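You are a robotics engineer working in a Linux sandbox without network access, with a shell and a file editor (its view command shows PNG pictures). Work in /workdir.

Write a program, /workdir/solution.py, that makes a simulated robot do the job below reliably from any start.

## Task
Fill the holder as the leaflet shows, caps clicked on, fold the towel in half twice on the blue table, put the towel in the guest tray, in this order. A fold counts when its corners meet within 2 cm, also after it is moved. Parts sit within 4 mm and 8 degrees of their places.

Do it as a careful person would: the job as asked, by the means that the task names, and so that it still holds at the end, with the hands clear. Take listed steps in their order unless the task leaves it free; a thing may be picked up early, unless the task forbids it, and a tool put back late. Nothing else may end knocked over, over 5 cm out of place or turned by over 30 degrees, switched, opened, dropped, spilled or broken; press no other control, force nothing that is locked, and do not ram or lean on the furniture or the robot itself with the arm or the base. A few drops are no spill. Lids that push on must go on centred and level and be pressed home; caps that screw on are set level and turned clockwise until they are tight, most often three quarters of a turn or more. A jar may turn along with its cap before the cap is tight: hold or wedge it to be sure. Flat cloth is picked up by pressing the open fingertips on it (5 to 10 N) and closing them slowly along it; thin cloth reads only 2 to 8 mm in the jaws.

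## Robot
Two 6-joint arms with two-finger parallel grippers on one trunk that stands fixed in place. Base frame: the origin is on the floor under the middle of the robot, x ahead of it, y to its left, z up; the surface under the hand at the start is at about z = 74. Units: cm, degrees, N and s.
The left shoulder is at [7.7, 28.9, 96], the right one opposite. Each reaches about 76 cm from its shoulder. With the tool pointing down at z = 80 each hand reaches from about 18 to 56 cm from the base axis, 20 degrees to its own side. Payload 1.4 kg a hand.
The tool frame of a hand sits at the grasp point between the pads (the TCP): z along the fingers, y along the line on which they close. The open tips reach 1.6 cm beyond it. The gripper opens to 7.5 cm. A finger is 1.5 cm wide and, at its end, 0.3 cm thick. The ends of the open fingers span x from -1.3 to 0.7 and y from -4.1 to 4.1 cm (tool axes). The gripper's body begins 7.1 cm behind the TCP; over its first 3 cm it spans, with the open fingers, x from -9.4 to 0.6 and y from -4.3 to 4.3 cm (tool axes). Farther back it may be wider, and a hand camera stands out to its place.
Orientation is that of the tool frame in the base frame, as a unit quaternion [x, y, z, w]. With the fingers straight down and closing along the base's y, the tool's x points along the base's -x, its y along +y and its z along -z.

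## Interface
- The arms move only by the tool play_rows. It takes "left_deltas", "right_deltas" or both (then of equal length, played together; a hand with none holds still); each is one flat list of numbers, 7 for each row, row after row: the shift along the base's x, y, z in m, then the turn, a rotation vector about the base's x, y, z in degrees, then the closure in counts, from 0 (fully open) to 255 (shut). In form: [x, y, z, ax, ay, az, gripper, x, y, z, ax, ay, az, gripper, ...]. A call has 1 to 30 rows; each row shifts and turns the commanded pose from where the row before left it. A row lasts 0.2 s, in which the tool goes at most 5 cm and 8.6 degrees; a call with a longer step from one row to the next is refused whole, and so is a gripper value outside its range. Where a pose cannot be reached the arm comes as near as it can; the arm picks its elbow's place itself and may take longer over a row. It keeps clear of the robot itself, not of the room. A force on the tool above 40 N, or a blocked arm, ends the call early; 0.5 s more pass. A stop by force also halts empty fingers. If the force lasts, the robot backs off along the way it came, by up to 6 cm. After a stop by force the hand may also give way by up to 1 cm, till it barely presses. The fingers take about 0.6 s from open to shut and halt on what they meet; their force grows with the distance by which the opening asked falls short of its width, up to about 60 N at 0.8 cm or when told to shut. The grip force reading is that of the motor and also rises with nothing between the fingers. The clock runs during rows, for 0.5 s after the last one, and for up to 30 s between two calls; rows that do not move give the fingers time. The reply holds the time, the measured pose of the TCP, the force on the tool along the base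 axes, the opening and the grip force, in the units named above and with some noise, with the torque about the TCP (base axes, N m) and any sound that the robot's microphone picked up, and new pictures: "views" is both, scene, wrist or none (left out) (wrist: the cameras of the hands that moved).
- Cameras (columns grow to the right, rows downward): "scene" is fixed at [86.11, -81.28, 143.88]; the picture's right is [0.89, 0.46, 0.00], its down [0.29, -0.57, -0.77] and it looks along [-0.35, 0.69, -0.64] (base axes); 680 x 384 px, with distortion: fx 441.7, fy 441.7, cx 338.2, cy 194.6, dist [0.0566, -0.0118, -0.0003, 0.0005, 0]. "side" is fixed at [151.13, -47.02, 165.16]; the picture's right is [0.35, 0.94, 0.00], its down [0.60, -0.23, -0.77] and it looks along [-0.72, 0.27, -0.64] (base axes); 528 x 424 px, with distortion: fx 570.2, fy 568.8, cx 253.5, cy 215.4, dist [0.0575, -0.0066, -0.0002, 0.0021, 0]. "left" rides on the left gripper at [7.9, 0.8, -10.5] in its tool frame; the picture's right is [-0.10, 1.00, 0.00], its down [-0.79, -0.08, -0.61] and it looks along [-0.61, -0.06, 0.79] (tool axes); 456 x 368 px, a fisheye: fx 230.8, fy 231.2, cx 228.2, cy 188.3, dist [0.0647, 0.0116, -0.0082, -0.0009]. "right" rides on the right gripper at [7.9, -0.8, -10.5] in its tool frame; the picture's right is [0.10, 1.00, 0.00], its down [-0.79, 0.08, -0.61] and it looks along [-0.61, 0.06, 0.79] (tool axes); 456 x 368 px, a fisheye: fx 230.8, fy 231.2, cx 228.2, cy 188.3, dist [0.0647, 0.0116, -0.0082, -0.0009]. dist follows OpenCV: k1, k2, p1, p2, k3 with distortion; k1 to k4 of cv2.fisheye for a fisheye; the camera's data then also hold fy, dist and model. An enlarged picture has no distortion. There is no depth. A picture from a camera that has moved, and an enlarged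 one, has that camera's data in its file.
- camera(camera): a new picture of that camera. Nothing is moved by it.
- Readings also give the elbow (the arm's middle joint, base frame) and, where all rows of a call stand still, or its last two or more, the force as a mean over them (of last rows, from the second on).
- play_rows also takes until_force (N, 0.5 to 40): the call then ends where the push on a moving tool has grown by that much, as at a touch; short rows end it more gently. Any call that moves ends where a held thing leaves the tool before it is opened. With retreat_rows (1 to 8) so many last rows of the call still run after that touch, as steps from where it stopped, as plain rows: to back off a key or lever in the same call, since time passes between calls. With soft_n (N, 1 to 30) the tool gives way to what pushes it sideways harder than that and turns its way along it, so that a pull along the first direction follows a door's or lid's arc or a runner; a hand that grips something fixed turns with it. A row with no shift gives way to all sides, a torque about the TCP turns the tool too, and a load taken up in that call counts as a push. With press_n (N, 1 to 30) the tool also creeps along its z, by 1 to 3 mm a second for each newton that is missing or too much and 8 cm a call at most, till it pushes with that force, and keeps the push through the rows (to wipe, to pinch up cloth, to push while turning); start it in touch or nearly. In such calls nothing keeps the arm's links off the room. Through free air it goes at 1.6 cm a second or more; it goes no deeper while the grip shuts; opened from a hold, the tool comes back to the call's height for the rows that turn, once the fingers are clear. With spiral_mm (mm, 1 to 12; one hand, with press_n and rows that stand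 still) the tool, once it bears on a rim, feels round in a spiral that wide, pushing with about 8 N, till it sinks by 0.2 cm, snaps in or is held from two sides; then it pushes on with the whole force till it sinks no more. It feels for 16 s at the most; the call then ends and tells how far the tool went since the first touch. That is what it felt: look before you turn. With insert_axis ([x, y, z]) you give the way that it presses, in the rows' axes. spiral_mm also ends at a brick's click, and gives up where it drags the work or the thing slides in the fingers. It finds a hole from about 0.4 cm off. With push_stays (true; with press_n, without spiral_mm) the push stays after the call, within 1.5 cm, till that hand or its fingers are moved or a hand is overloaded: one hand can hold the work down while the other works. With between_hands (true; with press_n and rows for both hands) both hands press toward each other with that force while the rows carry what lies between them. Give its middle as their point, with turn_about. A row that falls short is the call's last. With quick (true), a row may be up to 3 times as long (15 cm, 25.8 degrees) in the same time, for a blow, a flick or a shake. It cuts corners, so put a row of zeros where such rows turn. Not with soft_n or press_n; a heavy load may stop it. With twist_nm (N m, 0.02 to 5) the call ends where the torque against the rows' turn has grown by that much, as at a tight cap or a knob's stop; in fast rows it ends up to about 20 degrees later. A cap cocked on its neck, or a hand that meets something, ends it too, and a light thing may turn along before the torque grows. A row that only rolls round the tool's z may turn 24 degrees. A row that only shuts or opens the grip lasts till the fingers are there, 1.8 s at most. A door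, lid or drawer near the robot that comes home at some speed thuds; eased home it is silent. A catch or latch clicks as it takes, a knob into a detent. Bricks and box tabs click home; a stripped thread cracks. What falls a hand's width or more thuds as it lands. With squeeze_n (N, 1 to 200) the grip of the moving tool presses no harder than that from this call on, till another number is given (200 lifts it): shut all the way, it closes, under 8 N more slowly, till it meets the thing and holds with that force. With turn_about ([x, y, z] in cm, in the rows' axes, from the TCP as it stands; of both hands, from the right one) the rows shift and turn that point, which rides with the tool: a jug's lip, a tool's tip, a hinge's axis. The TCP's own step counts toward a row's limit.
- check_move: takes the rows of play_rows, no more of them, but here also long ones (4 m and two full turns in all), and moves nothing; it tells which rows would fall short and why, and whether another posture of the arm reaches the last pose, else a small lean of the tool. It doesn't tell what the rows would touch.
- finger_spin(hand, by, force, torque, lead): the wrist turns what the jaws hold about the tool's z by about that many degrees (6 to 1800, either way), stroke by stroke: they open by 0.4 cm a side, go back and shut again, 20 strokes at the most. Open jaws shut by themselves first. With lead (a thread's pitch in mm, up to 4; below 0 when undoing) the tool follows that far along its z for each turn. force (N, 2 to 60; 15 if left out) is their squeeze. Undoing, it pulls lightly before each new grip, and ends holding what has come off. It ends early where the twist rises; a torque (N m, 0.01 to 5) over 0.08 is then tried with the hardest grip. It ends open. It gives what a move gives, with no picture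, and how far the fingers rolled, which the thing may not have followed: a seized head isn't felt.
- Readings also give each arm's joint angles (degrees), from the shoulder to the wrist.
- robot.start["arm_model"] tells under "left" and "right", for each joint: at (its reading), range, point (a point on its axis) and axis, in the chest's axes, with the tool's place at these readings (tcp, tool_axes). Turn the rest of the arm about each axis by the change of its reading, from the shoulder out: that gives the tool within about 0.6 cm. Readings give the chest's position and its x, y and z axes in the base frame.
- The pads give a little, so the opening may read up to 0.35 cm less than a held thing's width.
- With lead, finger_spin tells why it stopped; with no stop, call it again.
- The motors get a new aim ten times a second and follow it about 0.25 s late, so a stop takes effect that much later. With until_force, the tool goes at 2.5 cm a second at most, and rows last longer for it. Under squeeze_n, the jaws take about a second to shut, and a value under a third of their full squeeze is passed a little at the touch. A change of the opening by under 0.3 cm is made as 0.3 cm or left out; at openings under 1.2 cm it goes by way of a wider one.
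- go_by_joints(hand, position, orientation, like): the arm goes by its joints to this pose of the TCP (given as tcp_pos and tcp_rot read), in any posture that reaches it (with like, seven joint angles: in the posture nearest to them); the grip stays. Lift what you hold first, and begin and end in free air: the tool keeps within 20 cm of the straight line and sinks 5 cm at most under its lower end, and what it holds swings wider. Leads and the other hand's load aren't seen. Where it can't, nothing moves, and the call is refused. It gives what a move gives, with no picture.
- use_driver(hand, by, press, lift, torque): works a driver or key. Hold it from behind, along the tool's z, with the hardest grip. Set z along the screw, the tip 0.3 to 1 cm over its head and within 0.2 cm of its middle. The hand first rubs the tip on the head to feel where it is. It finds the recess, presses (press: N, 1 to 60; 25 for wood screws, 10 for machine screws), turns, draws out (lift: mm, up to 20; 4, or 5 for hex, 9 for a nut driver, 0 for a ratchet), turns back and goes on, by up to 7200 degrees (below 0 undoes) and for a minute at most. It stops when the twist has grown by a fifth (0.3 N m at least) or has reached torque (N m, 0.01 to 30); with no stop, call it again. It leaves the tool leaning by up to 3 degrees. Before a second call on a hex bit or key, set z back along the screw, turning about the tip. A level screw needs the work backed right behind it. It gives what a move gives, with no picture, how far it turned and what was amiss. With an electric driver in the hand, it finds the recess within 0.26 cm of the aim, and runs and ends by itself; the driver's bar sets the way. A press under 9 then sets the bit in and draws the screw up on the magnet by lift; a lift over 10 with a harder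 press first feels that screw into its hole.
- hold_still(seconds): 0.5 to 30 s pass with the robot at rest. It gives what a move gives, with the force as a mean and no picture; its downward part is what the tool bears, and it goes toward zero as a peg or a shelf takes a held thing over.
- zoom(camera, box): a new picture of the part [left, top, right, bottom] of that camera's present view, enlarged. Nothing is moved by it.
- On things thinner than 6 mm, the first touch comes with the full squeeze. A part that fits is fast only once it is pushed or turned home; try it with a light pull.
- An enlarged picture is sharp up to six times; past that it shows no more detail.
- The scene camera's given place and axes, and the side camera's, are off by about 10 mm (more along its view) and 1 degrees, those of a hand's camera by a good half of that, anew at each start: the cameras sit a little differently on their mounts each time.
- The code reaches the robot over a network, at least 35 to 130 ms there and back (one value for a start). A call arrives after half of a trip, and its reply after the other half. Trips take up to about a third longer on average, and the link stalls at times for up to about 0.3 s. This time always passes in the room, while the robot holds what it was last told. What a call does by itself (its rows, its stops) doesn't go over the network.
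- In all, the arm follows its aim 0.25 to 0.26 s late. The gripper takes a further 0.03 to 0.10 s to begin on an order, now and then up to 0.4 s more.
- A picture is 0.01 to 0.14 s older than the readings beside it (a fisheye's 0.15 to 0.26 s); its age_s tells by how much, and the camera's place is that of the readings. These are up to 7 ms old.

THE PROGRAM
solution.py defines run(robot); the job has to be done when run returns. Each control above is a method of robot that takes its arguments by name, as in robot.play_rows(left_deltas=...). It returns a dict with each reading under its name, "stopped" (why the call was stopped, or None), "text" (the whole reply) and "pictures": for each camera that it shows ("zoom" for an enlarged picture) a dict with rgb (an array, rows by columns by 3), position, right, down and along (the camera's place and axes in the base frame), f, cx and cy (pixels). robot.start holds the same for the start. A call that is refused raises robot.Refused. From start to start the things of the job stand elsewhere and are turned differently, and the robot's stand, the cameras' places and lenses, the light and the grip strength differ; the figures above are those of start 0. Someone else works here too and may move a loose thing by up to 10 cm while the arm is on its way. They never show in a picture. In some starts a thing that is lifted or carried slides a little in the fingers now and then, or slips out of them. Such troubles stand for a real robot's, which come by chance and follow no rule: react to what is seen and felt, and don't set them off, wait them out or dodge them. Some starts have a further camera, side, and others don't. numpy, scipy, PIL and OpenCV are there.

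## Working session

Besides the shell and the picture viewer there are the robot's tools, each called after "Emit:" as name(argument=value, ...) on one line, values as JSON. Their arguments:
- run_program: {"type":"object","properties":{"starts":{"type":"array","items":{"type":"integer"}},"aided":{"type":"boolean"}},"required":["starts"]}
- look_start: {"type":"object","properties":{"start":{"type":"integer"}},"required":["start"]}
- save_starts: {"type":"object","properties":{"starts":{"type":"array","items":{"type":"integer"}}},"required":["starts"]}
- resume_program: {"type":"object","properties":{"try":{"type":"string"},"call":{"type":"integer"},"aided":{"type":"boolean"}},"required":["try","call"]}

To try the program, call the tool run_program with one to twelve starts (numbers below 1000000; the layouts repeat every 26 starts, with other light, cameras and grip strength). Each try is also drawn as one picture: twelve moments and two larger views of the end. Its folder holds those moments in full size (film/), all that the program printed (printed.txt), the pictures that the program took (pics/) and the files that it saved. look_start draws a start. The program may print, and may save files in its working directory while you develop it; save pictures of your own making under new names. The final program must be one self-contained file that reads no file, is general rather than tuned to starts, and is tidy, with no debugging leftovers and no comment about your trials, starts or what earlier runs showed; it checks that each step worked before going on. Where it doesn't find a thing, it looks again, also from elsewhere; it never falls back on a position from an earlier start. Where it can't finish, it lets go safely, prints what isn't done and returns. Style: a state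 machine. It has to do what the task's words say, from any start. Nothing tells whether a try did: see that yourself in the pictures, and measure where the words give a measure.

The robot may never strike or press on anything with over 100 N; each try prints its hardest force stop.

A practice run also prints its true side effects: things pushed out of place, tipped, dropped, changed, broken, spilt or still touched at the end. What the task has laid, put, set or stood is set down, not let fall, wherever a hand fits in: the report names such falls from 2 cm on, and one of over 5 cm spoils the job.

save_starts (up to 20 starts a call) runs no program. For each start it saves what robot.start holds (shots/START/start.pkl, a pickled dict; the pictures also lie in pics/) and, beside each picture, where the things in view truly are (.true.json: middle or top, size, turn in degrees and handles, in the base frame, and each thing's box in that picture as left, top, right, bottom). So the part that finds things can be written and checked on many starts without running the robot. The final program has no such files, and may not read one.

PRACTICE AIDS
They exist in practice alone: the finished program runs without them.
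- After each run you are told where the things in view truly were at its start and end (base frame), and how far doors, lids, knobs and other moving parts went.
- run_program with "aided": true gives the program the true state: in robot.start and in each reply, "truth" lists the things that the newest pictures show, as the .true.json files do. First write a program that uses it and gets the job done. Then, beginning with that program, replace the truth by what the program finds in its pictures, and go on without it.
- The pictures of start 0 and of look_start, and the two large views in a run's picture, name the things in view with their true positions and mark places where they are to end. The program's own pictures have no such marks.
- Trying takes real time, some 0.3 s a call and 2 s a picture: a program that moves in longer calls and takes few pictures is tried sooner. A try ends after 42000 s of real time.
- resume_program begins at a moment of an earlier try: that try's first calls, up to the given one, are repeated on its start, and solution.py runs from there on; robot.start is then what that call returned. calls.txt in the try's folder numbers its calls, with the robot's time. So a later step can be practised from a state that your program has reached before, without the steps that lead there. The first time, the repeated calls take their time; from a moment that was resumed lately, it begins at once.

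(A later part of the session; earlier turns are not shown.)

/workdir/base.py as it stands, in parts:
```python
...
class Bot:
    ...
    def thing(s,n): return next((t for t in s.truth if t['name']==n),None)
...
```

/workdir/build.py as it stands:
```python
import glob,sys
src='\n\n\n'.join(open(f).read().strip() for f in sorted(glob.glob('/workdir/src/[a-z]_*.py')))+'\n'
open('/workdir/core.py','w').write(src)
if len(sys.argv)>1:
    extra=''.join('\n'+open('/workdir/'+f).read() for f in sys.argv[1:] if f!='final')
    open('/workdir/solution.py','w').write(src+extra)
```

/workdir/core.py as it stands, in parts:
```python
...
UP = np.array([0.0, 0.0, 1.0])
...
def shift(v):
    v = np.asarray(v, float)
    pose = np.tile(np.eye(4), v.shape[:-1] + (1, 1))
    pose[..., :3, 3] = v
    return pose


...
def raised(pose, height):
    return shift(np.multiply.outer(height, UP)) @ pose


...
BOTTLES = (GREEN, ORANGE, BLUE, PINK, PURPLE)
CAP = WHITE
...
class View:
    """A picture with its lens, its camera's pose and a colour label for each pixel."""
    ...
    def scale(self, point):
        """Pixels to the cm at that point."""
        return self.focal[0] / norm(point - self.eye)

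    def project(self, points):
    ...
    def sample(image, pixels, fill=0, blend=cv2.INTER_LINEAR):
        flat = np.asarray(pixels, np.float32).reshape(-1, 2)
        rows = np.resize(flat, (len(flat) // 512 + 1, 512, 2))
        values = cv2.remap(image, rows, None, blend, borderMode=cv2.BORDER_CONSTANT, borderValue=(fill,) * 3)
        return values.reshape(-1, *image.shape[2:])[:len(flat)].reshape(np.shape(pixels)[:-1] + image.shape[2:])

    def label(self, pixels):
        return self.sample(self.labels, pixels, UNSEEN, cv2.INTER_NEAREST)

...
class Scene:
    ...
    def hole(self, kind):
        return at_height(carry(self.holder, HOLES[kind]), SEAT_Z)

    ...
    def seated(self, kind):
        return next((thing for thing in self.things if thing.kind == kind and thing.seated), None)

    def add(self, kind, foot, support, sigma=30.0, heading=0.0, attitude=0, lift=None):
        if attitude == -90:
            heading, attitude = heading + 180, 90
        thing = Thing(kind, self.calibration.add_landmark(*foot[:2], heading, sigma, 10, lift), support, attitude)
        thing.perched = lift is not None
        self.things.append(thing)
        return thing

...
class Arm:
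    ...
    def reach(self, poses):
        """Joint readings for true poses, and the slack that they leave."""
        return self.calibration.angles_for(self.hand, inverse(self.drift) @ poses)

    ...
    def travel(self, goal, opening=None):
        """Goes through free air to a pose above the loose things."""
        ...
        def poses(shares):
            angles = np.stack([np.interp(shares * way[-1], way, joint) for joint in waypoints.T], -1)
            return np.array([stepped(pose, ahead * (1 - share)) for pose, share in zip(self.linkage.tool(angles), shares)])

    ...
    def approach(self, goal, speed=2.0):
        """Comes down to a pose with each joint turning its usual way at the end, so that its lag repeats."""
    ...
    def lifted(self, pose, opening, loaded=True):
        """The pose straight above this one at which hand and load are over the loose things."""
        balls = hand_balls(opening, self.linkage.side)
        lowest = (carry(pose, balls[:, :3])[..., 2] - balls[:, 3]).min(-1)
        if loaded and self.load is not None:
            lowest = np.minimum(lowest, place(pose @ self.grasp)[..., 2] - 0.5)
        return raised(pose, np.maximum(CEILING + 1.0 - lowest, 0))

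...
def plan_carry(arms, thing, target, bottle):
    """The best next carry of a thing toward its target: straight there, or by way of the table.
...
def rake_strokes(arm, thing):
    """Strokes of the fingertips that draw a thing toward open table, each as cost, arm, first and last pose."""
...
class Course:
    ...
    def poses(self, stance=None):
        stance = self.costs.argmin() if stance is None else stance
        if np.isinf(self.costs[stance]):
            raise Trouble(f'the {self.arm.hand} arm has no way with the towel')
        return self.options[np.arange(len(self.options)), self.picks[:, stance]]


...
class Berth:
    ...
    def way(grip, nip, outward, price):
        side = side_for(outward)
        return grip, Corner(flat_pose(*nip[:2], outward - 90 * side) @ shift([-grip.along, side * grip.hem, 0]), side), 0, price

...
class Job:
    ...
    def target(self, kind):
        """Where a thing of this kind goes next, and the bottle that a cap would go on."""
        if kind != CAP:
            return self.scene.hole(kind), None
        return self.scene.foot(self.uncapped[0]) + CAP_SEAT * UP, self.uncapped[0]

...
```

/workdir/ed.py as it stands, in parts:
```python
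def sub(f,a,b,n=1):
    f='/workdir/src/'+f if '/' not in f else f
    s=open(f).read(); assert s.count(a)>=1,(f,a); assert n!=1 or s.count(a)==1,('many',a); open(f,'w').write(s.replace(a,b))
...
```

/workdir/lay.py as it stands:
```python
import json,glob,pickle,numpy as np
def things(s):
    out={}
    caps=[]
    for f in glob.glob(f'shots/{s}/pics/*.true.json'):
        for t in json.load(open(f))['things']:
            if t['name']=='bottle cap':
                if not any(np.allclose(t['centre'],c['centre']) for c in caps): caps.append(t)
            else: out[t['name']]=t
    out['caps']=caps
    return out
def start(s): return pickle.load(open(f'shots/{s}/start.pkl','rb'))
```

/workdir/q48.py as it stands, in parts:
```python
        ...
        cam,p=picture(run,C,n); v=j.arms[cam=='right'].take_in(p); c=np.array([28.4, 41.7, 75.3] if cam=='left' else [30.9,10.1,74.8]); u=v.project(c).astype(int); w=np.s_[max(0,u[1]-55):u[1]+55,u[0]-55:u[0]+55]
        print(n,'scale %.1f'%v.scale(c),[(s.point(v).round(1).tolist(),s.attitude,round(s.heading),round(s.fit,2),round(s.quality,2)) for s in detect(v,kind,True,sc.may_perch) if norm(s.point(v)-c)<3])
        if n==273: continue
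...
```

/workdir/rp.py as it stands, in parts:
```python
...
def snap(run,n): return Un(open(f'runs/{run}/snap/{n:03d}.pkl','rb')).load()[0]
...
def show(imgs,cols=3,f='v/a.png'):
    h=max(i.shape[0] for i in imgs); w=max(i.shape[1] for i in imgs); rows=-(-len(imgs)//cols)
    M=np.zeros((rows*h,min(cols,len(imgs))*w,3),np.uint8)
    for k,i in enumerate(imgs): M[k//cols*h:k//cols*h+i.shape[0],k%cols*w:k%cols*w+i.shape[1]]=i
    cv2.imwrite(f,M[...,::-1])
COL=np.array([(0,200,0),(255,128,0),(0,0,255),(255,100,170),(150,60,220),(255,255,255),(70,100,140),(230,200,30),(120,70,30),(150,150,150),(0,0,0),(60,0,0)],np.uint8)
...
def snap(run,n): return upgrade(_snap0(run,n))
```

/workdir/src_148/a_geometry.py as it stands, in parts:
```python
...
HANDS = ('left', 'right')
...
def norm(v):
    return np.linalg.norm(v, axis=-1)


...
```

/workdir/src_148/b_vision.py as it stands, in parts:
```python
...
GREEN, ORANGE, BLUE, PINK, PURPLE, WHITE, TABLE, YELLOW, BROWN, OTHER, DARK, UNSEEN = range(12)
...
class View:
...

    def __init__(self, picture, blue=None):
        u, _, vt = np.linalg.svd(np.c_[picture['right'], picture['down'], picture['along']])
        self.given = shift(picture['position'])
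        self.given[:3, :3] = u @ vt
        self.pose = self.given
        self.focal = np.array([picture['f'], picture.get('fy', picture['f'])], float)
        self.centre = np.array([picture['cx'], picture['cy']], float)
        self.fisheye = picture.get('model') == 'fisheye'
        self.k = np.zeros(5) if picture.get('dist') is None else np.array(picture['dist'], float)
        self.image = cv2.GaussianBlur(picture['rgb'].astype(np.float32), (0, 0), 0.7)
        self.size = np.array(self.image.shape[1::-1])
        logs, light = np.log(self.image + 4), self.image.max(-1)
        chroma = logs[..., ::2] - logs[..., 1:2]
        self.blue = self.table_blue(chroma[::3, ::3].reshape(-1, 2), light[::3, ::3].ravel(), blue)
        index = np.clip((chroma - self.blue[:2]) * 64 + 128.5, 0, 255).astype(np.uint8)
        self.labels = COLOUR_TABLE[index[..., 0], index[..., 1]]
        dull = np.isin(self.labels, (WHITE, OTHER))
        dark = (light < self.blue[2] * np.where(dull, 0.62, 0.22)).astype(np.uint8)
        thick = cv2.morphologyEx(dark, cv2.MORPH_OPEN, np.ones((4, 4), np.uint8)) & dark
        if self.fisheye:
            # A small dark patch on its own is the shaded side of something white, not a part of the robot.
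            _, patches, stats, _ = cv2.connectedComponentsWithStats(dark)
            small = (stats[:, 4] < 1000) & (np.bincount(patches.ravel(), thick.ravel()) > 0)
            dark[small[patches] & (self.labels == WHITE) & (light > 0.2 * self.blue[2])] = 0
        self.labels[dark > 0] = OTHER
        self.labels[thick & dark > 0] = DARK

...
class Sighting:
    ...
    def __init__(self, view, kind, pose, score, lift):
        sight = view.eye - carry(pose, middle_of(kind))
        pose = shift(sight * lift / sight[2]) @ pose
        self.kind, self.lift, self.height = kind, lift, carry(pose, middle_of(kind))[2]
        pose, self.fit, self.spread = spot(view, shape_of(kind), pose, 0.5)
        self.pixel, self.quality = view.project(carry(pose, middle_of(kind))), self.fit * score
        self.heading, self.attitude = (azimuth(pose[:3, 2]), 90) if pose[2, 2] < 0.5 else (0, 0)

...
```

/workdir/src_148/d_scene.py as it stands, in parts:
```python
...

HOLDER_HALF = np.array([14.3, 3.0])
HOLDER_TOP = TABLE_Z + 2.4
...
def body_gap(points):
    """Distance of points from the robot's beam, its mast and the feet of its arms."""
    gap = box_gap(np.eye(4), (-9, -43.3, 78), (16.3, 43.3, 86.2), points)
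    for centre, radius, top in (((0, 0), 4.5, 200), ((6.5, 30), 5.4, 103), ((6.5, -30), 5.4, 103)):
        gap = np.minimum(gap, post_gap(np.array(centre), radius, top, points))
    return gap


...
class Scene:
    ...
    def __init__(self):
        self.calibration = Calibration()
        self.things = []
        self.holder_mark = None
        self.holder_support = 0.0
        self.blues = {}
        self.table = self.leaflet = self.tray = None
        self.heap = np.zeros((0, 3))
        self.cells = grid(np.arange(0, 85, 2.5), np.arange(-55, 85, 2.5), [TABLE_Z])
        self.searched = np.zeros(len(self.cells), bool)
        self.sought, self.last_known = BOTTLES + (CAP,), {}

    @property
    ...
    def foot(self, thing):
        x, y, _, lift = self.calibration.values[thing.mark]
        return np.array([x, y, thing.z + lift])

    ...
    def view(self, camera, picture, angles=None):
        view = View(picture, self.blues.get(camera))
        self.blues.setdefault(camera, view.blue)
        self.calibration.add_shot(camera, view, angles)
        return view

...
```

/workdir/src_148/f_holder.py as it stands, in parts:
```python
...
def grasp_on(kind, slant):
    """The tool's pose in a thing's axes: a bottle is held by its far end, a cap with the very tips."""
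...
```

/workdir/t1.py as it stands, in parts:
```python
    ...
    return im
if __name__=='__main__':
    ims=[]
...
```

```bash
cd /workdir; sed -n 1,215p src/f_holder.py
```

```text
# ---------------------------------------------------------------------------------------------
# Looking round, and carrying bottles and caps
# ---------------------------------------------------------------------------------------------

# The fingers' slant against a thing's own axis, and their tilt in the room that the table allows.
SLANTS = (-128, -90, -46, -40, -32, -22, -12, 0, 10, 20, 30, 38, 45, 50, 52.5, 54.5, 60, 65, 90, 142)
TILT_RANGE = (-46, 65)
SWIVELS = np.arange(-105, 106, 15)
CAMERA_ON_TOOL = np.array([7.9, 0, -10.5])
FREE_SIGHT = np.array([-0.26, 0, 0.965])
CLOSE_VIEW, NEAR_VIEW, WIDE_VIEW = (22, 24, 27), (22, 28, 35), (28, 34, 40)
CAP_SEAT = 6.2
RAKE_LENGTH = 8.0
# How much wider than a thing the fingers open, and makeshift grasps of a lying thing as (skew, such a margin).
MARGIN = 2.4
MAKESHIFTS = ((0, 1.2), (15, 3.1), (-15, 3.1), (30, 3.9), (-30, 3.9), (55, 2.0), (-55, 2.0), (90, 1.2))
# Where the load is first set on a rim, along and across the hand's heading: a soft wrist slides it ahead.
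STARTS = ((-0.22, 0, 0), (-0.22, 0.3, 0), (-0.22, -0.3, 0))


def in_sight(poses, target):
    """Whether the hand's camera sees the target past the robot's body."""
    return body_gap(np.linspace(place(poses @ shift(CAMERA_ON_TOOL)), target, 16, axis=-2)).min(-1) > 0.5


def viewpoints(arm, target, distances=NEAR_VIEW):
    """Free poses, with their joint angles, from which the hand's camera sees the target past the fingers."""
    swivel, tilt, roll, distance = grid([-70, -35, 0, 35, 70], [-30, -15, 0, 20, 40], [-45, 0, 45], distances).T
    poses = tool_pose(target, arm.heading_to(target) + swivel, tilt, roll)
    poses = poses @ shift(-CAMERA_ON_TOOL - np.outer(distance, FREE_SIGHT))
    angles, slack = arm.reach(poses)
    poses, angles = poses[slack > 4], angles[slack > 4]
    free = (arm.room(angles) > 1.5) & in_sight(poses, target)
    return poses[free], angles[free]


def look_at(arm, target, novelty=1.0, distances=NEAR_VIEW, axis=None):
    """Looks at a point from a posture that is near at hand yet unlike the earlier ones, and along an axis if given."""
    poses, angles = viewpoints(arm, target, distances)
    earlier = np.array([shot[1] for shot in arm.calibration.shots[arm.hand]])
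    news = norm((angles[:, None] - earlier) * (1.5, 1.5, 1.5, 1, 1, 0.6)).min(1)
    sight = unit(place(poses @ shift(CAMERA_ON_TOOL)) - target)
    slant = 0 if axis is None else np.degrees(np.arccos(abs(sight @ axis)))
    for index in np.argsort(0.3 * norm(angles - arm.angles) - novelty * np.minimum(news, 70) + 2 * slant)[:3]:
        try:
            arm.route(angles[index])
        except Trouble:
            continue
        arm.travel(poses[index], FULL_OPENING if arm.load is None else None)
        return arm.look()
    return None


def look_with_either(arms, target, novelty, distances=NEAR_VIEW, axis=None):
    """A picture of a point by the hand that is better placed for it, or none."""
    for arm in sorted(arms, key=lambda arm: abs(norm(target[:2] - arm.linkage.base[:2]) - 25)):
        if len(viewpoints(arm, target)[0]) or norm(place(arm.other.pose) - target) < 35:
            arm.other.park()
            arm.rise()
            view = look_at(arm, target, novelty, distances, axis)
            if view:
                return [view]
    return []


def grasp_on(kind, slant):
    """The tool's pose in a thing's axes: a bottle is held by its far end, a cap with the very tips."""
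    flip = 180.0 * (abs(slant) > 90)
    slant = wrap(slant - flip)
    sine, cosine = np.sin(np.radians(slant)), np.cos(np.radians(slant))
    if kind == CAP:
        height, back = 0.4 + 0.65 * abs(sine) + 1.6 * cosine, 0.9 * sine
    else:
        height, back = np.where(abs(slant) > 47, 4.9, 4.3), 0.55 * sine
    middle = middle_of(kind)
    return shift(middle) @ turn(1, flip) @ tool_pose(np.stack([-back, 0 * back, height], -1) - middle, 0, slant)


def stances(arm, foot, attitude, heading=None):
    """Headings and attitudes under which a thing can be gripped; a thing yet to be laid points away."""
    around = arm.heading_to(foot) + SWIVELS
    if attitude != 90:
        return grid(np.r_[around, 0, 90 * arm.linkage.side], [attitude])
    if heading is None:
        return np.r_[grid(around[abs(SWIVELS) < 80], [90]), grid(around[abs(SWIVELS) > 100], [-90])]
    return np.array([[heading, 90], [heading + 180, -90]])


def grasp_options(arms, kind, foot, margin, skip, attitude=0, heading=None):
    """For each hand and slant, the cheapest stance in which the hand can come down on a thing here."""
    options = {}
    for arm in arms:
        choices = np.array([(slant, *stance) for slant in SLANTS for stance in stances(arm, foot, attitude, heading)
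                            if TILT_RANGE[0] <= wrap(slant - stance[1]) <= TILT_RANGE[1]])
        slant, headings, attitudes = choices.T
        poses = resting(kind, foot, headings, attitudes) @ grasp_on(kind, slant)
        rise = CEILING + 1.5 - foot[2] if foot[2] < CEILING - 3 else 4.5
        angles, slack = arm.reach(raised(poses, np.linspace(0, 1, 5)[:, None] * rise))
        slack = np.minimum(slack[:3].min(0), slack.min(0) + 1.2)
        usable = np.flatnonzero(slack > 0.6)
        if not len(usable):
            continue
        opening = width_of(kind) + margin
        centres, radii = arm.balls(angles[:, usable], opening, loaded=False)
        things = np.minimum(arm.scene.gap(centres, skip), centres[..., 2] - TABLE_Z + 0.2 + 9 * (radii < 1)) - radii
        things = things.min((0, 2))
        body, least = (arm.body_room(angles[:, usable], opening, guard).min(0) for guard in (0.9, -0.3))
        towel = (arm.scene.heap_gap(centres[0]) - radii.clip(0, 4)).min(-1)
        costs = (1.5 / np.clip(things, 0.1, 2.5) + 0.5 / np.clip(body, 0.1, 2) + 12 * np.clip(0.1 - body, 0, 2)
                 + 0.8 * np.clip(1 - towel, 0, 4)
                 + 6 / np.clip(slack[usable], 1, 12) + abs(wrap(slant - attitudes)[usable] - 5) / 25
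                 + abs(wrap(headings[usable] - arm.heading_to(foot))) / 90
                 + 6 * ~in_sight(raised(poses[usable], 2.0), foot + UP))
        for index in np.argsort(-costs):
            snags = attitude and foot[2] < TABLE_Z + 0.7 and towel[index] < -0.3
            if things[index] > 0.3 and least[index] > 0.1 and not snags:
                options[arm, slant[usable[index]]] = (costs[index], choices[usable[index], 1:])
    return options


class Carry:
    """One way to take a thing from where it rests to a target: hand, slant and both stances."""

    def __init__(self, thing, key, pick, target, put, final):
        self.thing, (self.arm, self.slant), self.target, self.final = thing, key, target, final
        self.cost, self.pick, self.put = pick[0] + put[0], pick[1], put[1]
        self.setbacks, self.snaps, self.margin = 0, self.arm.link.snaps, MARGIN

    @property
    def rough(self):
        """Whether it is uncertain how the thing will sit in the fingers."""
        return self.margin != MARGIN or not self.thing.plain

    @property
    def snapped(self):
        return self.thing.kind == CAP and self.final and self.arm.link.snaps > self.snaps


def pick_options(arms, thing, skew=0, margin=MARGIN):
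    scene = arms[0].scene
    return grasp_options(arms, thing.kind, scene.foot(thing), margin, [thing], thing.attitude, scene.heading(thing) + skew)


def cheapest_carry(thing, picks, target, puts, final=False):
    carries = [Carry(thing, key, picks[key], target, puts[key], final) for key in picks if key in puts]
    return min(carries, key=lambda way: way.cost, default=None)


def stopovers(arms, thing, picks, puts, target, attitude):
    """Carries to a place on the table, with the cost of going on. A thing is laid to suit this grasp or the next."""
    theres = [grasp_options(arms, thing.kind, target, MARGIN, [thing], attitude)]
    if attitude and puts:
        suited = filter(None, (cheapest_carry(thing, options, target, theres[0]) for options in (picks, puts)))
        theres = [grasp_options(arms, thing.kind, target, MARGIN, [thing], 90, way.put[0] + 90 - way.put[1]) for way in suited]
    for there in theres:
        way = cheapest_carry(thing, picks, target, there)
        onward = cheapest_carry(thing, there, None, puts) if puts else way
        if way and onward:
            way.cost += onward.cost
            yield way


def relay(arms, thing, picks, puts=None, attitude=0):
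    """A carry to a free place on the table; with `puts`, one from which another grasp reaches the goal."""
    scene = arms[0].scene
    spots = grid(np.arange(24, 66, 3), np.arange(-30, 60, 3), [TABLE_Z])
    room = np.minimum(scene.gap(spots + UP, [thing]), scene.heap_gap(spots + UP)) - 2.5 * (attitude == 90)
    free = (room > 3.5) & (scene.inset(spots) > 5)
    awkward = -2 * np.minimum(room, 7)
    for options in (picks, puts) if puts and not attitude else (picks,):
        usual = [abs(norm(spots[:, :2] - arm.linkage.base[:2]) - (26 if attitude else 42 + 0.3 * slant))
                 for arm, slant in options if attitude or abs(slant) < 90]
        awkward = awkward + np.maximum(np.min(usual or [0], 0), 2 if attitude else 6)
    ways, tried = [], []
    for target in spots[free][np.argsort(awkward[free])]:
        if all(norm(target - other) > 4 for other in tried):
            tried.append(target)
            ways += stopovers(arms, thing, picks, puts, target, attitude)
        if len(tried) >= (8 if ways else 30):
            break
    return min(ways, key=lambda way: way.cost, default=None)


def makeshift_carry(arms, thing):
    """A thing that lies where no proper grasp fits is taken as best it can be, to be put down in a better place."""
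    for skew, margin in MAKESHIFTS:
        picks = pick_options(arms, thing, skew, margin) if thing.kind == CAP or abs(skew) < 45 else {}
        way = picks and (relay(arms, thing, picks, None, 90) or relay(arms, thing, picks))
        if way:
            way.cost, way.margin = way.cost + 30, margin
            return way
    return None


def plan_carry(arms, thing, target, bottle):
    """The best next carry of a thing toward its target: straight there, or by way of the table.

    A fallen thing that cannot be stood up is laid down so that the next grasp comes nearer to that.
    """
    picks, puts = pick_options(arms, thing), grasp_options(arms, thing.kind, target, 1.0, [thing, bottle])
    way = cheapest_carry(thing, picks, target, puts, True) if thing.plain else None
    if picks and puts and (way is None or way.cost > 11):
        other = relay(arms, thing, picks, puts)
        way = other if way is None or (other and other.cost < way.cost - 5) else way
    if picks and puts and way is None and thing.attitude:
        onward = {(arm, slant): (12 + 8 * (slant >= 90) + 24 * (slant <= -90) + 30 * ((arm, slant) in picks), None)
                  for arm in arms for slant in SLANTS}
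        way = relay(arms, thing, picks) or relay(arms, thing, picks, onward | puts, 90)
    return makeshift_carry(arms, thing) if puts and way is None and thing.attitude == 90 else way


def rake_strokes(arm, thing):
    """Strokes of the fingertips that draw a thing toward open table, each as cost, arm, first and last pose."""
    scene, radius, shares = arm.scene, width_of(thing.kind) / 2, np.linspace(0, 1, 4)[:, None]
    foot, core = scene.foot(thing), carry(scene.pose(thing), np.outer([0.45, 1, 1.6], middle_of(thing.kind)))
```

```bash
cd /workdir; cat > q65.py <<'E'
from rp import *
import time
d='runs/142_start412'
P=[int(l.split()[3]) for l in open(d+'/log.txt') if l.startswith('== pick')]
j=snap(d[5:],P[0]); sc=j.scene; sc.things=[]
for k in BOTTLES: sc.add(k,sc.hole(k),2,0.15).seated=True
kind=int(sys.argv[1])
if kind!=CAP: sc.things.remove(sc.seated(kind))
for y in (-2,8.3,16,24,32,40):
  row=[]
  for x in (15,16,17,18,19):
    t=sc.add(kind,np.array([x,y,74.]),3,0.1); w=plan_carry(j.arms,t,*j.target(kind))
    row.append('%s%g%s %s(%.0f)'%(w.arm.hand[0],w.slant,'' if w.final else '*',np.round(w.pick).astype(int),w.cost) if w else 'rake %d'%len([s for a in j.arms for s in rake_strokes(a,t)])); sc.things.remove(t)
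  print(y,row,flush=True)
E
time python q65.py 5
```

```text
Traceback (most recent call last):
  File "/workdir/q65.py", line 5, in <module>
    j=snap(d[5:],P[0]); sc=j.scene; sc.things=[]
  File "/workdir/rp.py", line 55, in snap
    def snap(run,n): return upgrade(_snap0(run,n))
                                    ~~~~~~^^^^^^^
  File "/workdir/rp.py", line 9, in snap
    def snap(run,n): return Un(open(f'runs/{run}/snap/{n:03d}.pkl','rb')).load()[0]
                               ~~~~^^^^^^^^^^^^^^^^^^^^^^^^^^^^^^^^^^^^^
FileNotFoundError: [Errno 2] No such file or directory: 'runs/142_start412/snap/030.pkl'

real	0m0.476s
user	0m0.594s
sys	0m0.058s
```

```bash
cd /workdir; ls -la runs/142_start412/snap | head; sed -i "s/^j=snap(d\[5:\],P\[0\])/d='runs\/147_start431'; P=[int(l.split()[3]) for l in open(d+'\/log.txt') if l.startswith('== pick')]; j=snap(d[5:],P[0])/" q65.py; time python q65.py 5; sed -n 215,300p src/f_holder.py; sed -n 420,514p src/d_scene.py
```

```text
total 261460
drwxr-xr-x 2 agent agent    4096 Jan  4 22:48 .
drwxr-xr-x 4 agent agent    4096 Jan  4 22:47 ..
-rw-r--r-- 1 agent agent   81029 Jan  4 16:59 000.pkl
-rw-r--r-- 1 agent agent 4958331 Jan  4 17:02 110.pkl
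-rw-r--r-- 1 agent agent 4965477 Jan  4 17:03 119.pkl
-rw-r--r-- 1 agent agent 4992854 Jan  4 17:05 132.pkl
-rw-r--r-- 1 agent agent 4995401 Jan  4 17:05 141.pkl
-rw-r--r-- 1 agent agent 5033857 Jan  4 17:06 152.pkl
-rw-r--r-- 1 agent agent 5037954 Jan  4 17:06 161.pkl
-2 ['rake 0', 'rake 0', 'rake 0', 'r-32* [0 0](18)', 'l-22* [0 0](12)']
8.3 ['rake 0', 'rake 0', 'rake 0', 'r-32* [0 0](19)', 'r52.5 [161   0](13)']
16 ['rake 0', 'rake 0', 'rake 0', 'l-32* [0 0](25)', 'l-22* [0 0](12)']
24 ['rake 0', 'rake 0', 'rake 0', 'l-32* [0 0](25)', 'l-22* [0 0](11)']
32 ['rake 0', 'rake 0', 'rake 0', 'l-32* [0 0](25)', 'l-22* [0 0](11)']
40 ['rake 0', 'rake 0', 'rake 0', 'l-32* [0 0](25)', 'l-22* [0 0](12)']
    foot, core = scene.foot(thing), carry(scene.pose(thing), np.outer([0.45, 1, 1.6], middle_of(thing.kind)))
    swivel, tilt, lead = grid([-70, -35, 0, 35, 70], [0, 25, 45, 60], radius + np.array([1.5, 3, 4.5])).T
    heading = arm.heading_to(foot) + swivel
    for along in level(np.arange(0, 360, 30)):
        track = core + RAKE_LENGTH * shares[..., None] * along
        room = np.min([scene.gap(track, [thing]), scene.heap_gap(track), scene.inset(track)], (0, 2))
        if room.min() < min(room[0], radius + 0.5) - 0.3:
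            continue
        first = tool_pose(foot + 0.7 * UP - np.outer(lead, along), heading, tilt) @ shift(-1.6 * UP)
        stroke = shift((shares * (lead - radius + RAKE_LENGTH))[..., None] * along) @ first
        angles, slack = arm.reach(np.r_[raised(first, 9 * shares), stroke, raised(stroke[-1], 9 * shares)])
        for index in np.flatnonzero(slack.min(0) > 0.6):
            centres, radii = arm.balls(angles[:, index], radius)
            gap = np.minimum(scene.gap(centres, [thing]), scene.heap_gap(centres))
            gap[:4] = np.minimum(gap[:4], norm(centres[:4, :, None] - core).min(-1) - radius)
            gap = min((gap - radii.clip(0, 6)).min(), arm.body_room(angles[:, index], radius).min() - 0.6)
            if gap > -0.4:
                remote = min(abs(norm((track[-1, 1] - either.linkage.base)[:2]) - 34) for either in (arm, arm.other))
                cost = remote - 6 * min(gap, 1) - min(room[-1], 7) - 4 * abs(level(heading[index]) @ along)
                yield cost, arm, first[index], stroke[-1, index]


def rake(thing, arm, first, last):
    opening = width_of(thing.kind) / 2
    arm.other.park()
    arm.rise()
    arm.travel(arm.lifted(first, opening), opening)
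    arm.look()
    arm.approach(raised(first, 4.0))
    arm.look()
    arm.scene.lose(thing, place(last))
    arm.line(first, 1.0)
    arm.line(last, 0.6)
    arm.rise()
    arm.look()


def pick_up(way):
    """Comes down on a thing, looking on the way, grips it and lifts it."""
    arm, thing, scene = way.arm, way.thing, way.arm.scene
    opening, planned = width_of(thing.kind) + way.margin, scene.foot(thing)
    lay, attitude = scene.heading(thing), thing.attitude
    nominal = grasp_on(thing.kind, way.slant)

    def grasp():
        turned = wrap(scene.heading(thing) - lay) * (attitude == 90)
        moved = norm(scene.foot(thing) - planned) > 1.5 or abs(turned) > 20 or thing.attitude != attitude
        if moved or thing not in scene.things:
            raise Trouble(f'the {NAMES[thing.kind]} is not as it was seen before')
        return resting(thing.kind, scene.foot(thing), way.pick[0] + turned, way.pick[1]) @ nominal

    arm.other.park()
    views = [] if in_sight(raised(grasp(), 2.0), planned + UP) else [look_at(arm, planned, novelty=0)]
    arm.travel(arm.lifted(grasp(), opening), opening)
    views.append(arm.look())
    arm.approach(raised(grasp(), 3.5 if attitude == 90 else 2.0))
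    views.append(arm.look())
    if not any(view and scene.shows(view, thing) for view in views):
        scene.lose(thing, planned)
    arm.approach(grasp(), 1.0)
    arm.look()
    if norm(arm.miss(grasp())) > 0.25:
        arm.line(grasp())
    arm.grip(0, squeeze_n=45 if thing.kind == CAP else 30)
    if abs(arm.gap - width_of(thing.kind) + 0.15) > (1.0 if way.rough else 0.5):
        gap = arm.gap
        arm.grip(opening)
        scene.lose(thing, planned)
        raise Trouble(f'the fingers closed to {gap} cm on the {NAMES[thing.kind]}')
    error = difference(np.eye(4), inverse(arm.pose) @ grasp())
    arm.load, arm.grasp = thing, twist(error * (1, 0, 1, 0, 1, 0)) @ inverse(nominal)
    scene.take(thing)
    arm.rise()
    check_load(arm)


def check_load(arm):
    """Looks whether the held thing is still there and whether it has slid down between the fingers."""
    kind, view = arm.load.kind, arm.look()
    if not arm.has_load:
        raise Trouble(f'the {NAMES[kind]} has left the fingers')
    held = arm.pose @ arm.grasp
    freedom = np.c_[[-UP, 0.02 * arm.pose[:3, 1]], np.zeros((2, 3))]
    fits = [fit_outline(view, shape_of(kind), raised(held, -slide), freedom, 0.5) for slide in (0, 0.6, 1.2)]
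    pose, quality, spread = max(fits, key=lambda fit: np.linalg.eigvalsh(fit[2])[0])
    slide = held[2, 3] - pose[2, 3]
            thing.support += 0.8
        self.holder_support += sum(fit[0] is None for fit in fits)
        return seen

    def renew_shifted(self, view, fits):
        rings_off, renewed = [], False
        for thing, offset, pixel, spread in fits:
            point = carry(self.calibration.landmark(thing.mark if thing else self.holder_mark, 0), offset)
            off = norm(view.project(point) - pixel) > 1.5 + 0.22 * view.scale(point)
            if thing is None:
                rings_off.append(off)
            elif thing.seated and norm(self.foot(thing) - self.hole(thing.kind)) > 0.7:
                self.renew(thing, self.hole(thing.kind), 0.2)
                renewed = True
            elif off and np.linalg.eigvalsh(spread)[0] > 8:
                self.renew(thing, self.foot(thing), 0.25 if thing.seated else 1.0)
                renewed = True
        if sum(rings_off) > max(1, len(rings_off) / 2):
            self.renew_holder(sigma=1.0)
            renewed = True
        return renewed

    def share(self, view, thing, colours):
        """How much of a thing's core shows these colours."""
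        core = solid(shape_of(thing.kind)[0][0]) * 0.6 + middle_of(thing.kind) * 0.4
        return np.isin(view.label_at(carry(self.pose(thing), core)), colours).mean()

    def shows(self, view, thing):
        return thing in view.seen or self.share(view, thing, shape_of(thing.kind)[0][1]) > 0.9

    def absent(self, views, bottle):
        """Whether the pictures show the place of a seated bottle's shoulder without its colour."""
        foot = self.foot(bottle)
        labels = np.array([view.label_at(foot + 5.6 * UP + 1.3 * CIRCLE) for view in views])
        return np.sum(labels < DARK) > 30 and np.sum(labels == bottle.kind) < 3

    def forget_missing(self, view, seen):
        for thing in list(self.things):
            if thing not in seen and not thing.seated:
                bare = self.share(view, thing, TABLE) > 0.6 and self.sigma(view, thing.mark, thing.offset) < 1.0
                if bare and thing.support > 1.2:
                    self.lose(thing, self.foot(thing))
                elif bare or (thing.support < 1.2 and self.fixture_gap(self.foot(thing) + UP) < 0):
                    self.things.remove(thing)

    def forget_mistaken(self, view, sightings):
        """From afar a cap that lies looks much like one that stands; a clear sighting from near settles it."""
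        for sighting in sightings:
            point = sighting.point(view)
            if sighting.kind == CAP and sighting.quality > 0.7 and view.scale(point) > 8:
                self.things = [thing for thing in self.things if thing.kind != CAP
                               or thing.attitude % 180 == sighting.attitude or norm((self.foot(thing) - point)[:2]) > 2]

    def add_new(self, view, sightings):
        for sighting in sightings:
            kind, point = sighting.kind, sighting.point(view)
            rivals = [thing for thing in self.things if kind in (CAP, thing.kind)
                      and (thing.support > 1.2 or thing.kind != kind or thing.attitude == sighting.attitude)]
            hulls = [hull for thing in rivals for hull in hulls_of(view, thing.shape, self.pose(thing))]
            perched = self.may_perch(kind, point)
            if self.holder_mark is not None and not perched:
                corners = grid(*np.outer(HOLDER_HALF, [-1, 1]), [0, 2.4])
                hulls.append(view.hull(carry(self.holder, corners)))
            if self.candidates(view, sighting) or any(inside(hull, sighting.pixel[None])[0] for hull in hulls):
                continue
            if self.leaflet is not None and leaflet_gap(self.leaflet, np.linspace(point, view.eye, 40)).min() < 0:
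                continue
            lift = self.calibration.add_unknowns([sighting.lift], [1.5]) if perched else None
            thing = self.add(kind, point, sighting.quality, 30.0, sighting.heading, sighting.attitude, lift)
            self.calibration.add_bearing(view, thing.mark, thing.offset, point, sighting.spread * sighting.quality)
        self.calibration.solve(1)

    def holder_gone(self, view):
        labels = view.label(view.project(carry(self.holder, np.c_[PLATE * (1, 0.6), np.full(len(PLATE), 2.4)])))
        return np.sum(labels == TABLE) > 6 and self.sigma(view, self.holder_mark, UP * HOLDER_TOP) < 0.7

    def search_holder(self, view):
        if self.holder_mark is None or self.holder_support < 4:
            plan, _ = match_plan([view], HOLDER_TOP, HOLDER_PLAN, (52, 5), 36, np.arange(-180, 180, 4), 0.5)
        else:
            x, y, yaw = self.calibration.plan(self.holder_mark)
            plan, _ = match_plan([view], HOLDER_TOP, HOLDER_PLAN, (x, y), 14, yaw + np.arange(-48, 49, 4), 0.5)
        plan, score = match_plan([view], HOLDER_TOP, HOLDER_PLAN, plan, 1.5, plan[2] + np.arange(-3, 3.5, 1), 0.2)
        if score < 0.6:
            return
        if self.holder_mark is None:
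            self.holder_mark = self.calibration.add_landmark(*plan)
        else:
            self.renew_holder(plan, 1.0)
        for hole in HOLES[::4]:
            self.calibration.add_bearing(view, self.holder_mark, hole + UP * HOLDER_TOP,
                                         carry(flat_pose(*plan, HOLDER_TOP), hole), 0.5 * np.eye(2))
        self.calibration.solve()


real	0m52.367s
user	0m51.147s
sys	0m0.560s
```

```bash
cd /workdir; cat > q66.py <<'E'
import json
from rp import *
def load(run,n,cam=None):
    f=glob.glob(f'runs/{run}/pics/{n:03d}_{cam or "*"}.png')[0]; d=json.load(open(f[:-3]+'json')); d['rgb']=cv2.imread(f)[...,::-1].copy(); return f.split('_')[-1][:-4],d
if __name__=='__main__':
    run='148_start438'; p=np.array([16,8.3,74.8]); blues={c:View(load(run,0,c)[1]).blue for c in HANDS}; imgs=[]; print(blues)
    for n in (182,190,233,260,262,265,286,289,293,315,320,337):
        cam,d=load(run,n); v=View(d,blues[cam]); px=v.project(p); s=int(7*v.scale(p))
        if len(sys.argv)>1: v.find_shaded_white()
        W=np.stack(np.meshgrid(*[np.linspace(-s,s,180)]*2),-1)+px
        im=np.clip(v.sample(v.image,W)*2.5,0,255).astype(np.uint8).copy(); cv2.putText(im,str(n),(2,14),0,.5,(255,255,0),1); imgs+=[im,COL[v.label(W)]]
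        w=v.sample(v.image,W); c=np.log(w+4); ch=c[...,::2]-c[...,1:2]-v.blue[:2]; m=(ch[...,1]<-.13)&(norm(W-px)<1.6*v.scale(p)); t=(norm(ch)<.12)&(norm(W-px)<3*v.scale(p))
        print(n,cam,v.blue,'cap',np.percentile(w[m].max(-1),[10,50,90]),np.median(ch[m],0),'table',np.percentile(w[t].max(-1),[10,50,90]),np.median(ch[t],0),'scale %.1f'%v.scale(p))
    show(imgs,8)
E
python q66.py; grep -n "def balls" -A22 src/e_arm.py; grep -n "def body_room" -A16 src/e_arm.py; grep -n "def tool_pose" -A8 src/a_geometry.py; grep -n "def lifted" -A14 src/e_arm.py;  grep -n "def rise" -A10 src/e_arm.py; sed -n 1,40p src/e_arm.py
```

```text
{'left': array([-0.17,  0.18, 99.19], dtype=float32), 'right': array([-0.23,  0.15, 91.13], dtype=float32)}
182 left [-0.19  0.18 77.42] cap [20.97 37.51 54.63] [ 0.25 -0.33] table [17.88 27.05 30.21] [-0.   -0.05] scale 7.4
190 left [-0.19  0.18 79.83] cap [22.58 36.39 61.49] [ 0.24 -0.31] table [17.02 25.14 27.9 ] [-0.01 -0.04] scale 7.4
233 left [-0.18  0.18 79.3 ] cap [32.2  36.31 54.98] [ 0.22 -0.21] table [13.92 19.51 25.  ] [-0.   -0.05] scale 14.3
260 right [-0.22  0.15 84.53] cap [37.93 41.66 65.11] [ 0.2  -0.21] table [32.79 35.32 36.94] [-0.   -0.06] scale 5.3
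262 right [-0.2   0.13 83.87] cap [20.02 32.72 50.28] [ 0.2 -0.3] table [23.51 30.38 34.37] [-0.05 -0.02] scale 6.2
265 left [-0.16  0.17 83.16] cap [31.12 50.33 58.79] [ 0.22 -0.31] table [16.1  26.15 30.95] [-0.05 -0.02] scale 8.7
286 left [-0.15  0.16 82.62] cap [20.74 47.2  56.22] [ 0.2  -0.29] table [17.4  24.66 28.78] [-0.06 -0.02] scale 6.4
289 left [-0.14  0.15 87.01] cap [34.06 57.44 67.  ] [ 0.2  -0.29] table [15.42 25.58 31.76] [-0.06 -0.01] scale 8.0
293 left [-0.17  0.17 90.15] cap [30.31 43.09 59.17] [ 0.22 -0.3 ] table [19.81 28.22 33.04] [-0.04 -0.03] scale 6.5
315 left [-0.16  0.16 79.66] cap [16.38 53.36 61.71] [ 0.22 -0.3 ] table [13.5  22.82 27.66] [-0.04 -0.03] scale 6.9
320 right [-0.2   0.14 88.44] cap [31.66 48.03 74.64] [ 0.19 -0.25] table [30.47 32.98 36.11] [-0.   -0.05] scale 4.2
337 right [-0.21  0.14 89.58] cap [30.2  41.72 60.41] [ 0.21 -0.29] table [26.34 30.86 34.56] [-0.04 -0.04] scale 5.5
142:    def balls(self, angles, opening, loaded=True, as_read=False):
143-        """Centres and radii of balls that fill the arm, the hand and its load."""
144-        links = self.linkage.links(angles) if as_read else self.drift @ self.calibration.true_links(self.hand, angles)
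145-        parts = [(1, np.array([[0, 0, 17, 4.8], [0, 0, 26.4, 8]])), (2, grid([0, 8, 16, 24], [0], [5], [3.8])),
146-                 (3, np.array([[0, 0, 0, 4], [5, 0, -7.4, 3.2]])), (6, hand_balls(opening, self.linkage.side))]
147-        if loaded and self.load is not None:
148-            heights = (0.85,) if self.load.kind == CAP else (1.2, 3.5, 5.8)
149-            parts.append((6, np.c_[carry(self.grasp, np.outer(heights, UP)), np.full(len(heights), 1.7)]))
150-        centres = np.concatenate([carry(links[..., link, :, :], balls[:, :3]) for link, balls in parts], -2)
151-        return centres, np.concatenate([balls[:, 3] for _, balls in parts])
152-
153-    def body_room(self, angles, opening, guard=0.9):
154-        """Clearance from the robot's body, truly and as the robot's own guard reckons it."""
155-        centres, radii = self.balls(angles, opening)
156-        guarded = body_gap(self.balls(angles, opening, as_read=True)[0]) - guard
157-        between_fingers = body_gap(place(self.linkage.tool(angles))) - 1.2 - guard
158-        return np.minimum((np.minimum(body_gap(centres), guarded) - radii).min(-1), between_fingers)
159-
160-    def room(self, angles):
161-        """Clearance in transit: above all loose things, and away from the leaflet and the robot."""
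162-        centres, radii = self.balls(angles, self.gap)
163-        theirs, their_radii = self.other.balls(self.other.angles, self.other.gap)
164-        theirs, their_radii = theirs[their_radii > 1.3], their_radii[their_radii > 1.3]
153:    def body_room(self, angles, opening, guard=0.9):
154-        """Clearance from the robot's body, truly and as the robot's own guard reckons it."""
155-        centres, radii = self.balls(angles, opening)
156-        guarded = body_gap(self.balls(angles, opening, as_read=True)[0]) - guard
157-        between_fingers = body_gap(place(self.linkage.tool(angles))) - 1.2 - guard
158-        return np.minimum((np.minimum(body_gap(centres), guarded) - radii).min(-1), between_fingers)
159-
160-    def room(self, angles):
161-        """Clearance in transit: above all loose things, and away from the leaflet and the robot."""
162-        centres, radii = self.balls(angles, self.gap)
163-        theirs, their_radii = self.other.balls(self.other.angles, self.other.gap)
164-        theirs, their_radii = theirs[their_radii > 1.3], their_radii[their_radii > 1.3]
165-        gap = np.minimum(centres[..., 2] - CEILING, self.scene.gap(centres, self.scene.things) - 1)
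166-        gap = np.minimum(gap, (norm(centres[..., None, :] - theirs) - their_radii).min(-1) - 2)
167-        return np.minimum((gap - radii).min(-1), self.body_room(angles, self.gap))
168-
169-    def route(self, goal):
122:def tool_pose(point, heading, tilt=0.0, roll=0.0):
123-    """Fingers down, then tilted so that they point toward the heading."""
124-    return shift(point) @ turn(2, heading) @ turn(1, -np.asarray(tilt)) @ turn(2, roll) @ FINGERS_DOWN
125-
126-
127-class Linkage:
128-    """Kinematics of one arm: yaw, three pitches, a sideways swing and a roll."""
129-
130-    AXES = (2, 1, 1, 1, 0, 2)
282:    def lifted(self, pose, opening, loaded=True):
283-        """The pose straight above this one at which hand and load are over the loose things."""
284-        balls = hand_balls(opening, self.linkage.side)
285-        lowest = (carry(pose, balls[:, :3])[..., 2] - balls[:, 3]).min(-1)
286-        if loaded and self.load is not None:
287-            lowest = np.minimum(lowest, place(pose @ self.grasp)[..., 2] - 0.5)
288-        return raised(pose, np.maximum(CEILING + 1.0 - lowest, 0))
289-
290-    def rise(self, speed=2.5):
291-        """Straight up out of the work, as far as needed and as far as the arm can; but first away from the robot's beam."""
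292-        pose = self.pose
293-        way = between(pose, self.lifted(pose, self.gap), np.linspace(0, 1, 11))
294-        way = way[:max(1, np.argmin(np.r_[self.reach(way)[1] > -2, False]))]
295-        room = self.body_room(self.reach(way)[0], self.gap).min()
296-        if room < -0.4:
290:    def rise(self, speed=2.5):
291-        """Straight up out of the work, as far as needed and as far as the arm can; but first away from the robot's beam."""
292-        pose = self.pose
293-        way = between(pose, self.lifted(pose, self.gap), np.linspace(0, 1, 11))
294-        way = way[:max(1, np.argmin(np.r_[self.reach(way)[1] > -2, False]))]
295-        room = self.body_room(self.reach(way)[0], self.gap).min()
296-        if room < -0.4:
297-            way = shift((0.5 - room) * unit(place(pose) - place(pose).clip((0, -35, 0), (8, 35, 200)))) @ way
298-            self.line(way[0], speed)
299-        if norm(place(way[-1]) - place(pose)) > 0.5:
300-            self.line(way[-1], speed)
# ---------------------------------------------------------------------------------------------
# Arms: shapes, routes and moves in true (calibrated) poses
# ---------------------------------------------------------------------------------------------

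FULL_OPENING = 7.5
CEILING = TABLE_Z + 8.8
ROW_UNITS = np.array([100, 100, 100, 1, 1, 1])
# Degrees by which each joint's command must turn to take up the play that friction leaves.
PLAY = np.array([0.35, 0.7, 0.7, 0.7, 0.6, 0.6])
FELL_SHORT = re.compile(r'(left|right) hand out of reach\D*(\d+).*?short by ([\d.]+) cm and ([\d.]+) degrees')


def hand_balls(opening, side):
    """Balls (x, y, z, radius in tool axes) that fill the fingers, the gripper's body and the camera."""
    balls = [(8.6, 0.75 * side, -12, 1.6)] + [(x, 0, -12.2, 0.8) for x in (0, 2, 4, 6)]
    balls += [(-4.4, 0, z, 3.0) for z in (-11, -14, -17)]
    balls += [(x, y, -7.9, 1.4) for x in (-8.4, -5.8, -3.2, -0.7) for y in (-2.8, 0, 2.8)]
    for z, back in ((1.3, -0.5), (0.4, -1.4), (-0.7, -2.3), (-2, -3.2), (-3.6, -4.6), (-5.4, -8.6)):
        radius = max(0.3, 0.17 + 0.13 * (1.6 - z))
        for x in np.linspace(0.65 - radius, back + radius, int((0.65 - back) / 1.6) + 2):
            balls += [(x, sign * (opening / 2 + radius), z, radius) for sign in (-1, 1)]
    return np.array(balls, float)


def closure_for(opening):
    return 255 * (1 - opening / FULL_OPENING)


def eased(count):
    """Shares of a way for so many rows, gentle at both ends."""
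    share = np.arange(count + 1) / count
    return share + 0.6 * share * (1 - share) * (2 * share - 1)


class Link:
    """The connection to the robot, with its newest readings."""

    def __init__(self, robot):
        self.robot = robot
        self.readings = dict(robot.start)
```

View /workdir/v/a.png

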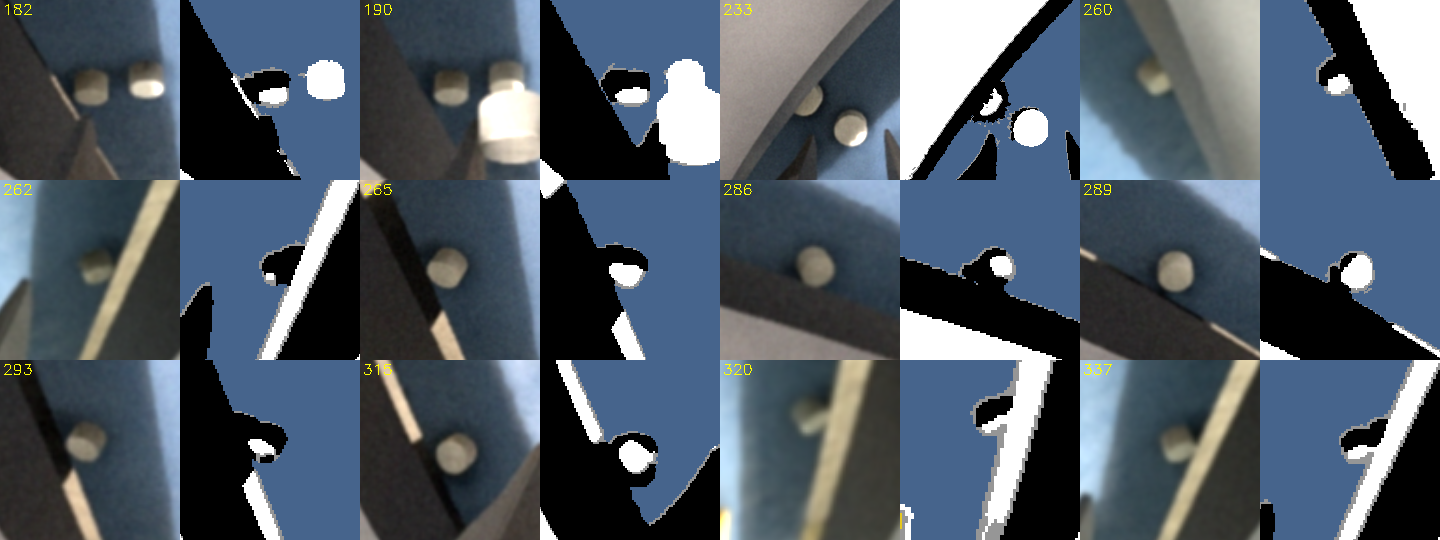

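```bash
cd /workdir; cat > e2.py <<'E'
from ed import *
sub('b_vision.py','def __init__(self, picture, blue=None):','def __init__(self, picture, blue=None, into_shade=False):')
sub('b_vision.py',"""        dark = (light < self.blue[2] * np.where(dull, 0.62, 0.22)).astype(np.uint8)
""","""        usual = np.minimum(1.45 * self.table_light(light), self.blue[2]) if into_shade else self.blue[2]
        dark = (light < usual * np.where(dull, 0.62, 0.22)).astype(np.uint8)
""")
sub('b_vision.py','''    @property
    def eye(self):''','''    def table_light(self, light):
        """The brightness of the table round each pixel: the reference for what lies in deep shade."""
        table = (self.labels == TABLE).astype(np.float32)
        total, weight = (cv2.GaussianBlur(layer, (0, 0), 7) for layer in (table * light, table))
        return (total + 0.005 * self.blue[2]) / (weight + 0.005)

    @property
    def eye(self):''')
sub('d_scene.py','view = View(picture, self.blues.get(camera))','view = View(picture, self.blues.get(camera), self.into_shade)')
sub('d_scene.py',"""        self.sought, self.last_known = BOTTLES + (CAP,), {}
""","""        self.sought, self.last_known, self.into_shade = BOTTLES + (CAP,), {}, False
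""")
sub('f_holder.py','''def grasp_options(arms,''','''def stand_off(kind, foot):
    """A cap that lies under the edge of the robot's beam is not taken from above, but from so far in front."""
    under = kind == CAP and body_gap(foot + 8 * UP) < 1.4
    return under * np.array([BEAM_FRONT + 3 - foot[0], 0, 0])


def grasp_options(arms,''')
sub('f_holder.py','''    options = {}
    for arm in arms:
        choices''','''    options, out, shares = {}, stand_off(kind, foot), np.linspace(0, 1, 5)[:, None]
    for arm in arms:
        choices''')
sub('f_holder.py','angles, slack = arm.reach(raised(poses, np.linspace(0, 1, 5)[:, None] * rise))','angles, slack = arm.reach(shift((shares[..., None] > 0) * out) @ raised(poses, shares * rise))')
sub('f_holder.py','usable = np.flatnonzero(slack > 0.6)','usable = np.flatnonzero((slack > 0.6) & (abs(poses[:, :3, 1] @ out) < 1))')
sub('f_holder.py','''    nominal = grasp_on(thing.kind, way.slant)

    def grasp''','''    nominal, out = grasp_on(thing.kind, way.slant), shift(stand_off(thing.kind, planned))

    def grasp''')
sub('f_holder.py','arm.travel(arm.lifted(grasp(), opening), opening)','arm.travel(arm.lifted(out @ grasp(), opening), opening)')
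sub('f_holder.py','arm.approach(raised(grasp(), 3.5 if','arm.approach(raised(out @ grasp(), 3.5 if')
sub('d_scene.py','(16.3, 43.3, 86.2)','(BEAM_FRONT, 43.3, 86.2)')
sub('d_scene.py','HOLDER_HALF = np.array([14.3, 3.0])','BEAM_FRONT = 16.3\n\nHOLDER_HALF = np.array([14.3, 3.0])')
E
python e2.py; python build.py; sed -i 's/v=View(d,blues\[cam\]);/v=View(d,blues[cam],True);/; /find_shaded_white/d' q66.py
sed -i "s/^        print(n,cam,v.blue.*/        print(n,[(s.point(v)[:2].round(1).tolist(),s.attitude,round(s.quality,2)) for s in detect(v,CAP,True,lambda *a:False)],'| plain',[(s.point(v)[:2].round(1).tolist(),s.attitude,round(s.quality,2)) for s in detect(View(d,blues[cam]),CAP,True,lambda *a:False)])/" q66.py
sed -i 's/for x in (15,16,17,18,19)/for x in (14,15,16,17,18)/; s/for y in (-2,8.3,16,24,32,40)/for y in (-2,8.3,20,36)/' q65.py; (python q65.py 5 > q65.txt &) ; python q66.py; sleep 25; cat q65.txt
```

```text
{'left': array([-0.17,  0.18, 99.19], dtype=float32), 'right': array([-0.23,  0.15, 91.13], dtype=float32)}
182 [([22.3, 20.9], 0, 0.93), ([20.4, 9.0], 0, 0.82), ([16.2, 8.6], 0, 0.54), ([64.8, -35.3], 0, 0.34)] | plain [([22.3, 20.9], 0, 0.91), ([20.4, 9.0], 0, 0.81), ([64.8, -35.3], 0, 0.34)]
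190 [([16.2, 8.6], 0, 0.67), ([63.8, -33.2], 0, 0.37)] | plain [([63.8, -33.2], 0, 0.37)]
233 [([20.4, 8.1], 0, 0.85)] | plain [([20.4, 8.1], 0, 0.53)]
260 [] | plain []
262 [] | plain []
265 [([15.8, 8.4], 0, 0.71)] | plain []
286 [([16.4, 8.0], 0, 0.63)] | plain []
289 [([16.1, 7.9], 0, 0.87)] | plain [([16.2, 7.8], 0, 0.27)]
293 [([15.9, 9.1], 0, 0.76)] | plain []
315 [([16.4, 7.9], 0, 0.65), ([52.8, 7.4], 90, 0.38)] | plain [([52.8, 7.4], 90, 0.38)]
320 [([98.0, 19.4], 0, 0.13)] | plain []
337 [] | plain []
-2 ['rake 0', 'rake 0', 'r-22* [0 0](35)', 'l-40* [4 0](28)', 'r-32* [0 0](18)']
8.3 ['rake 0', 'rake 0', 'l-32* [0 0](36)', 'l-40* [-3  0](27)', 'r-32* [0 0](19)']
20 ['rake 0', 'rake 0', 'l-32* [0 0](36)', 'l-40* [0 0](26)', 'l-32* [0 0](25)']
```

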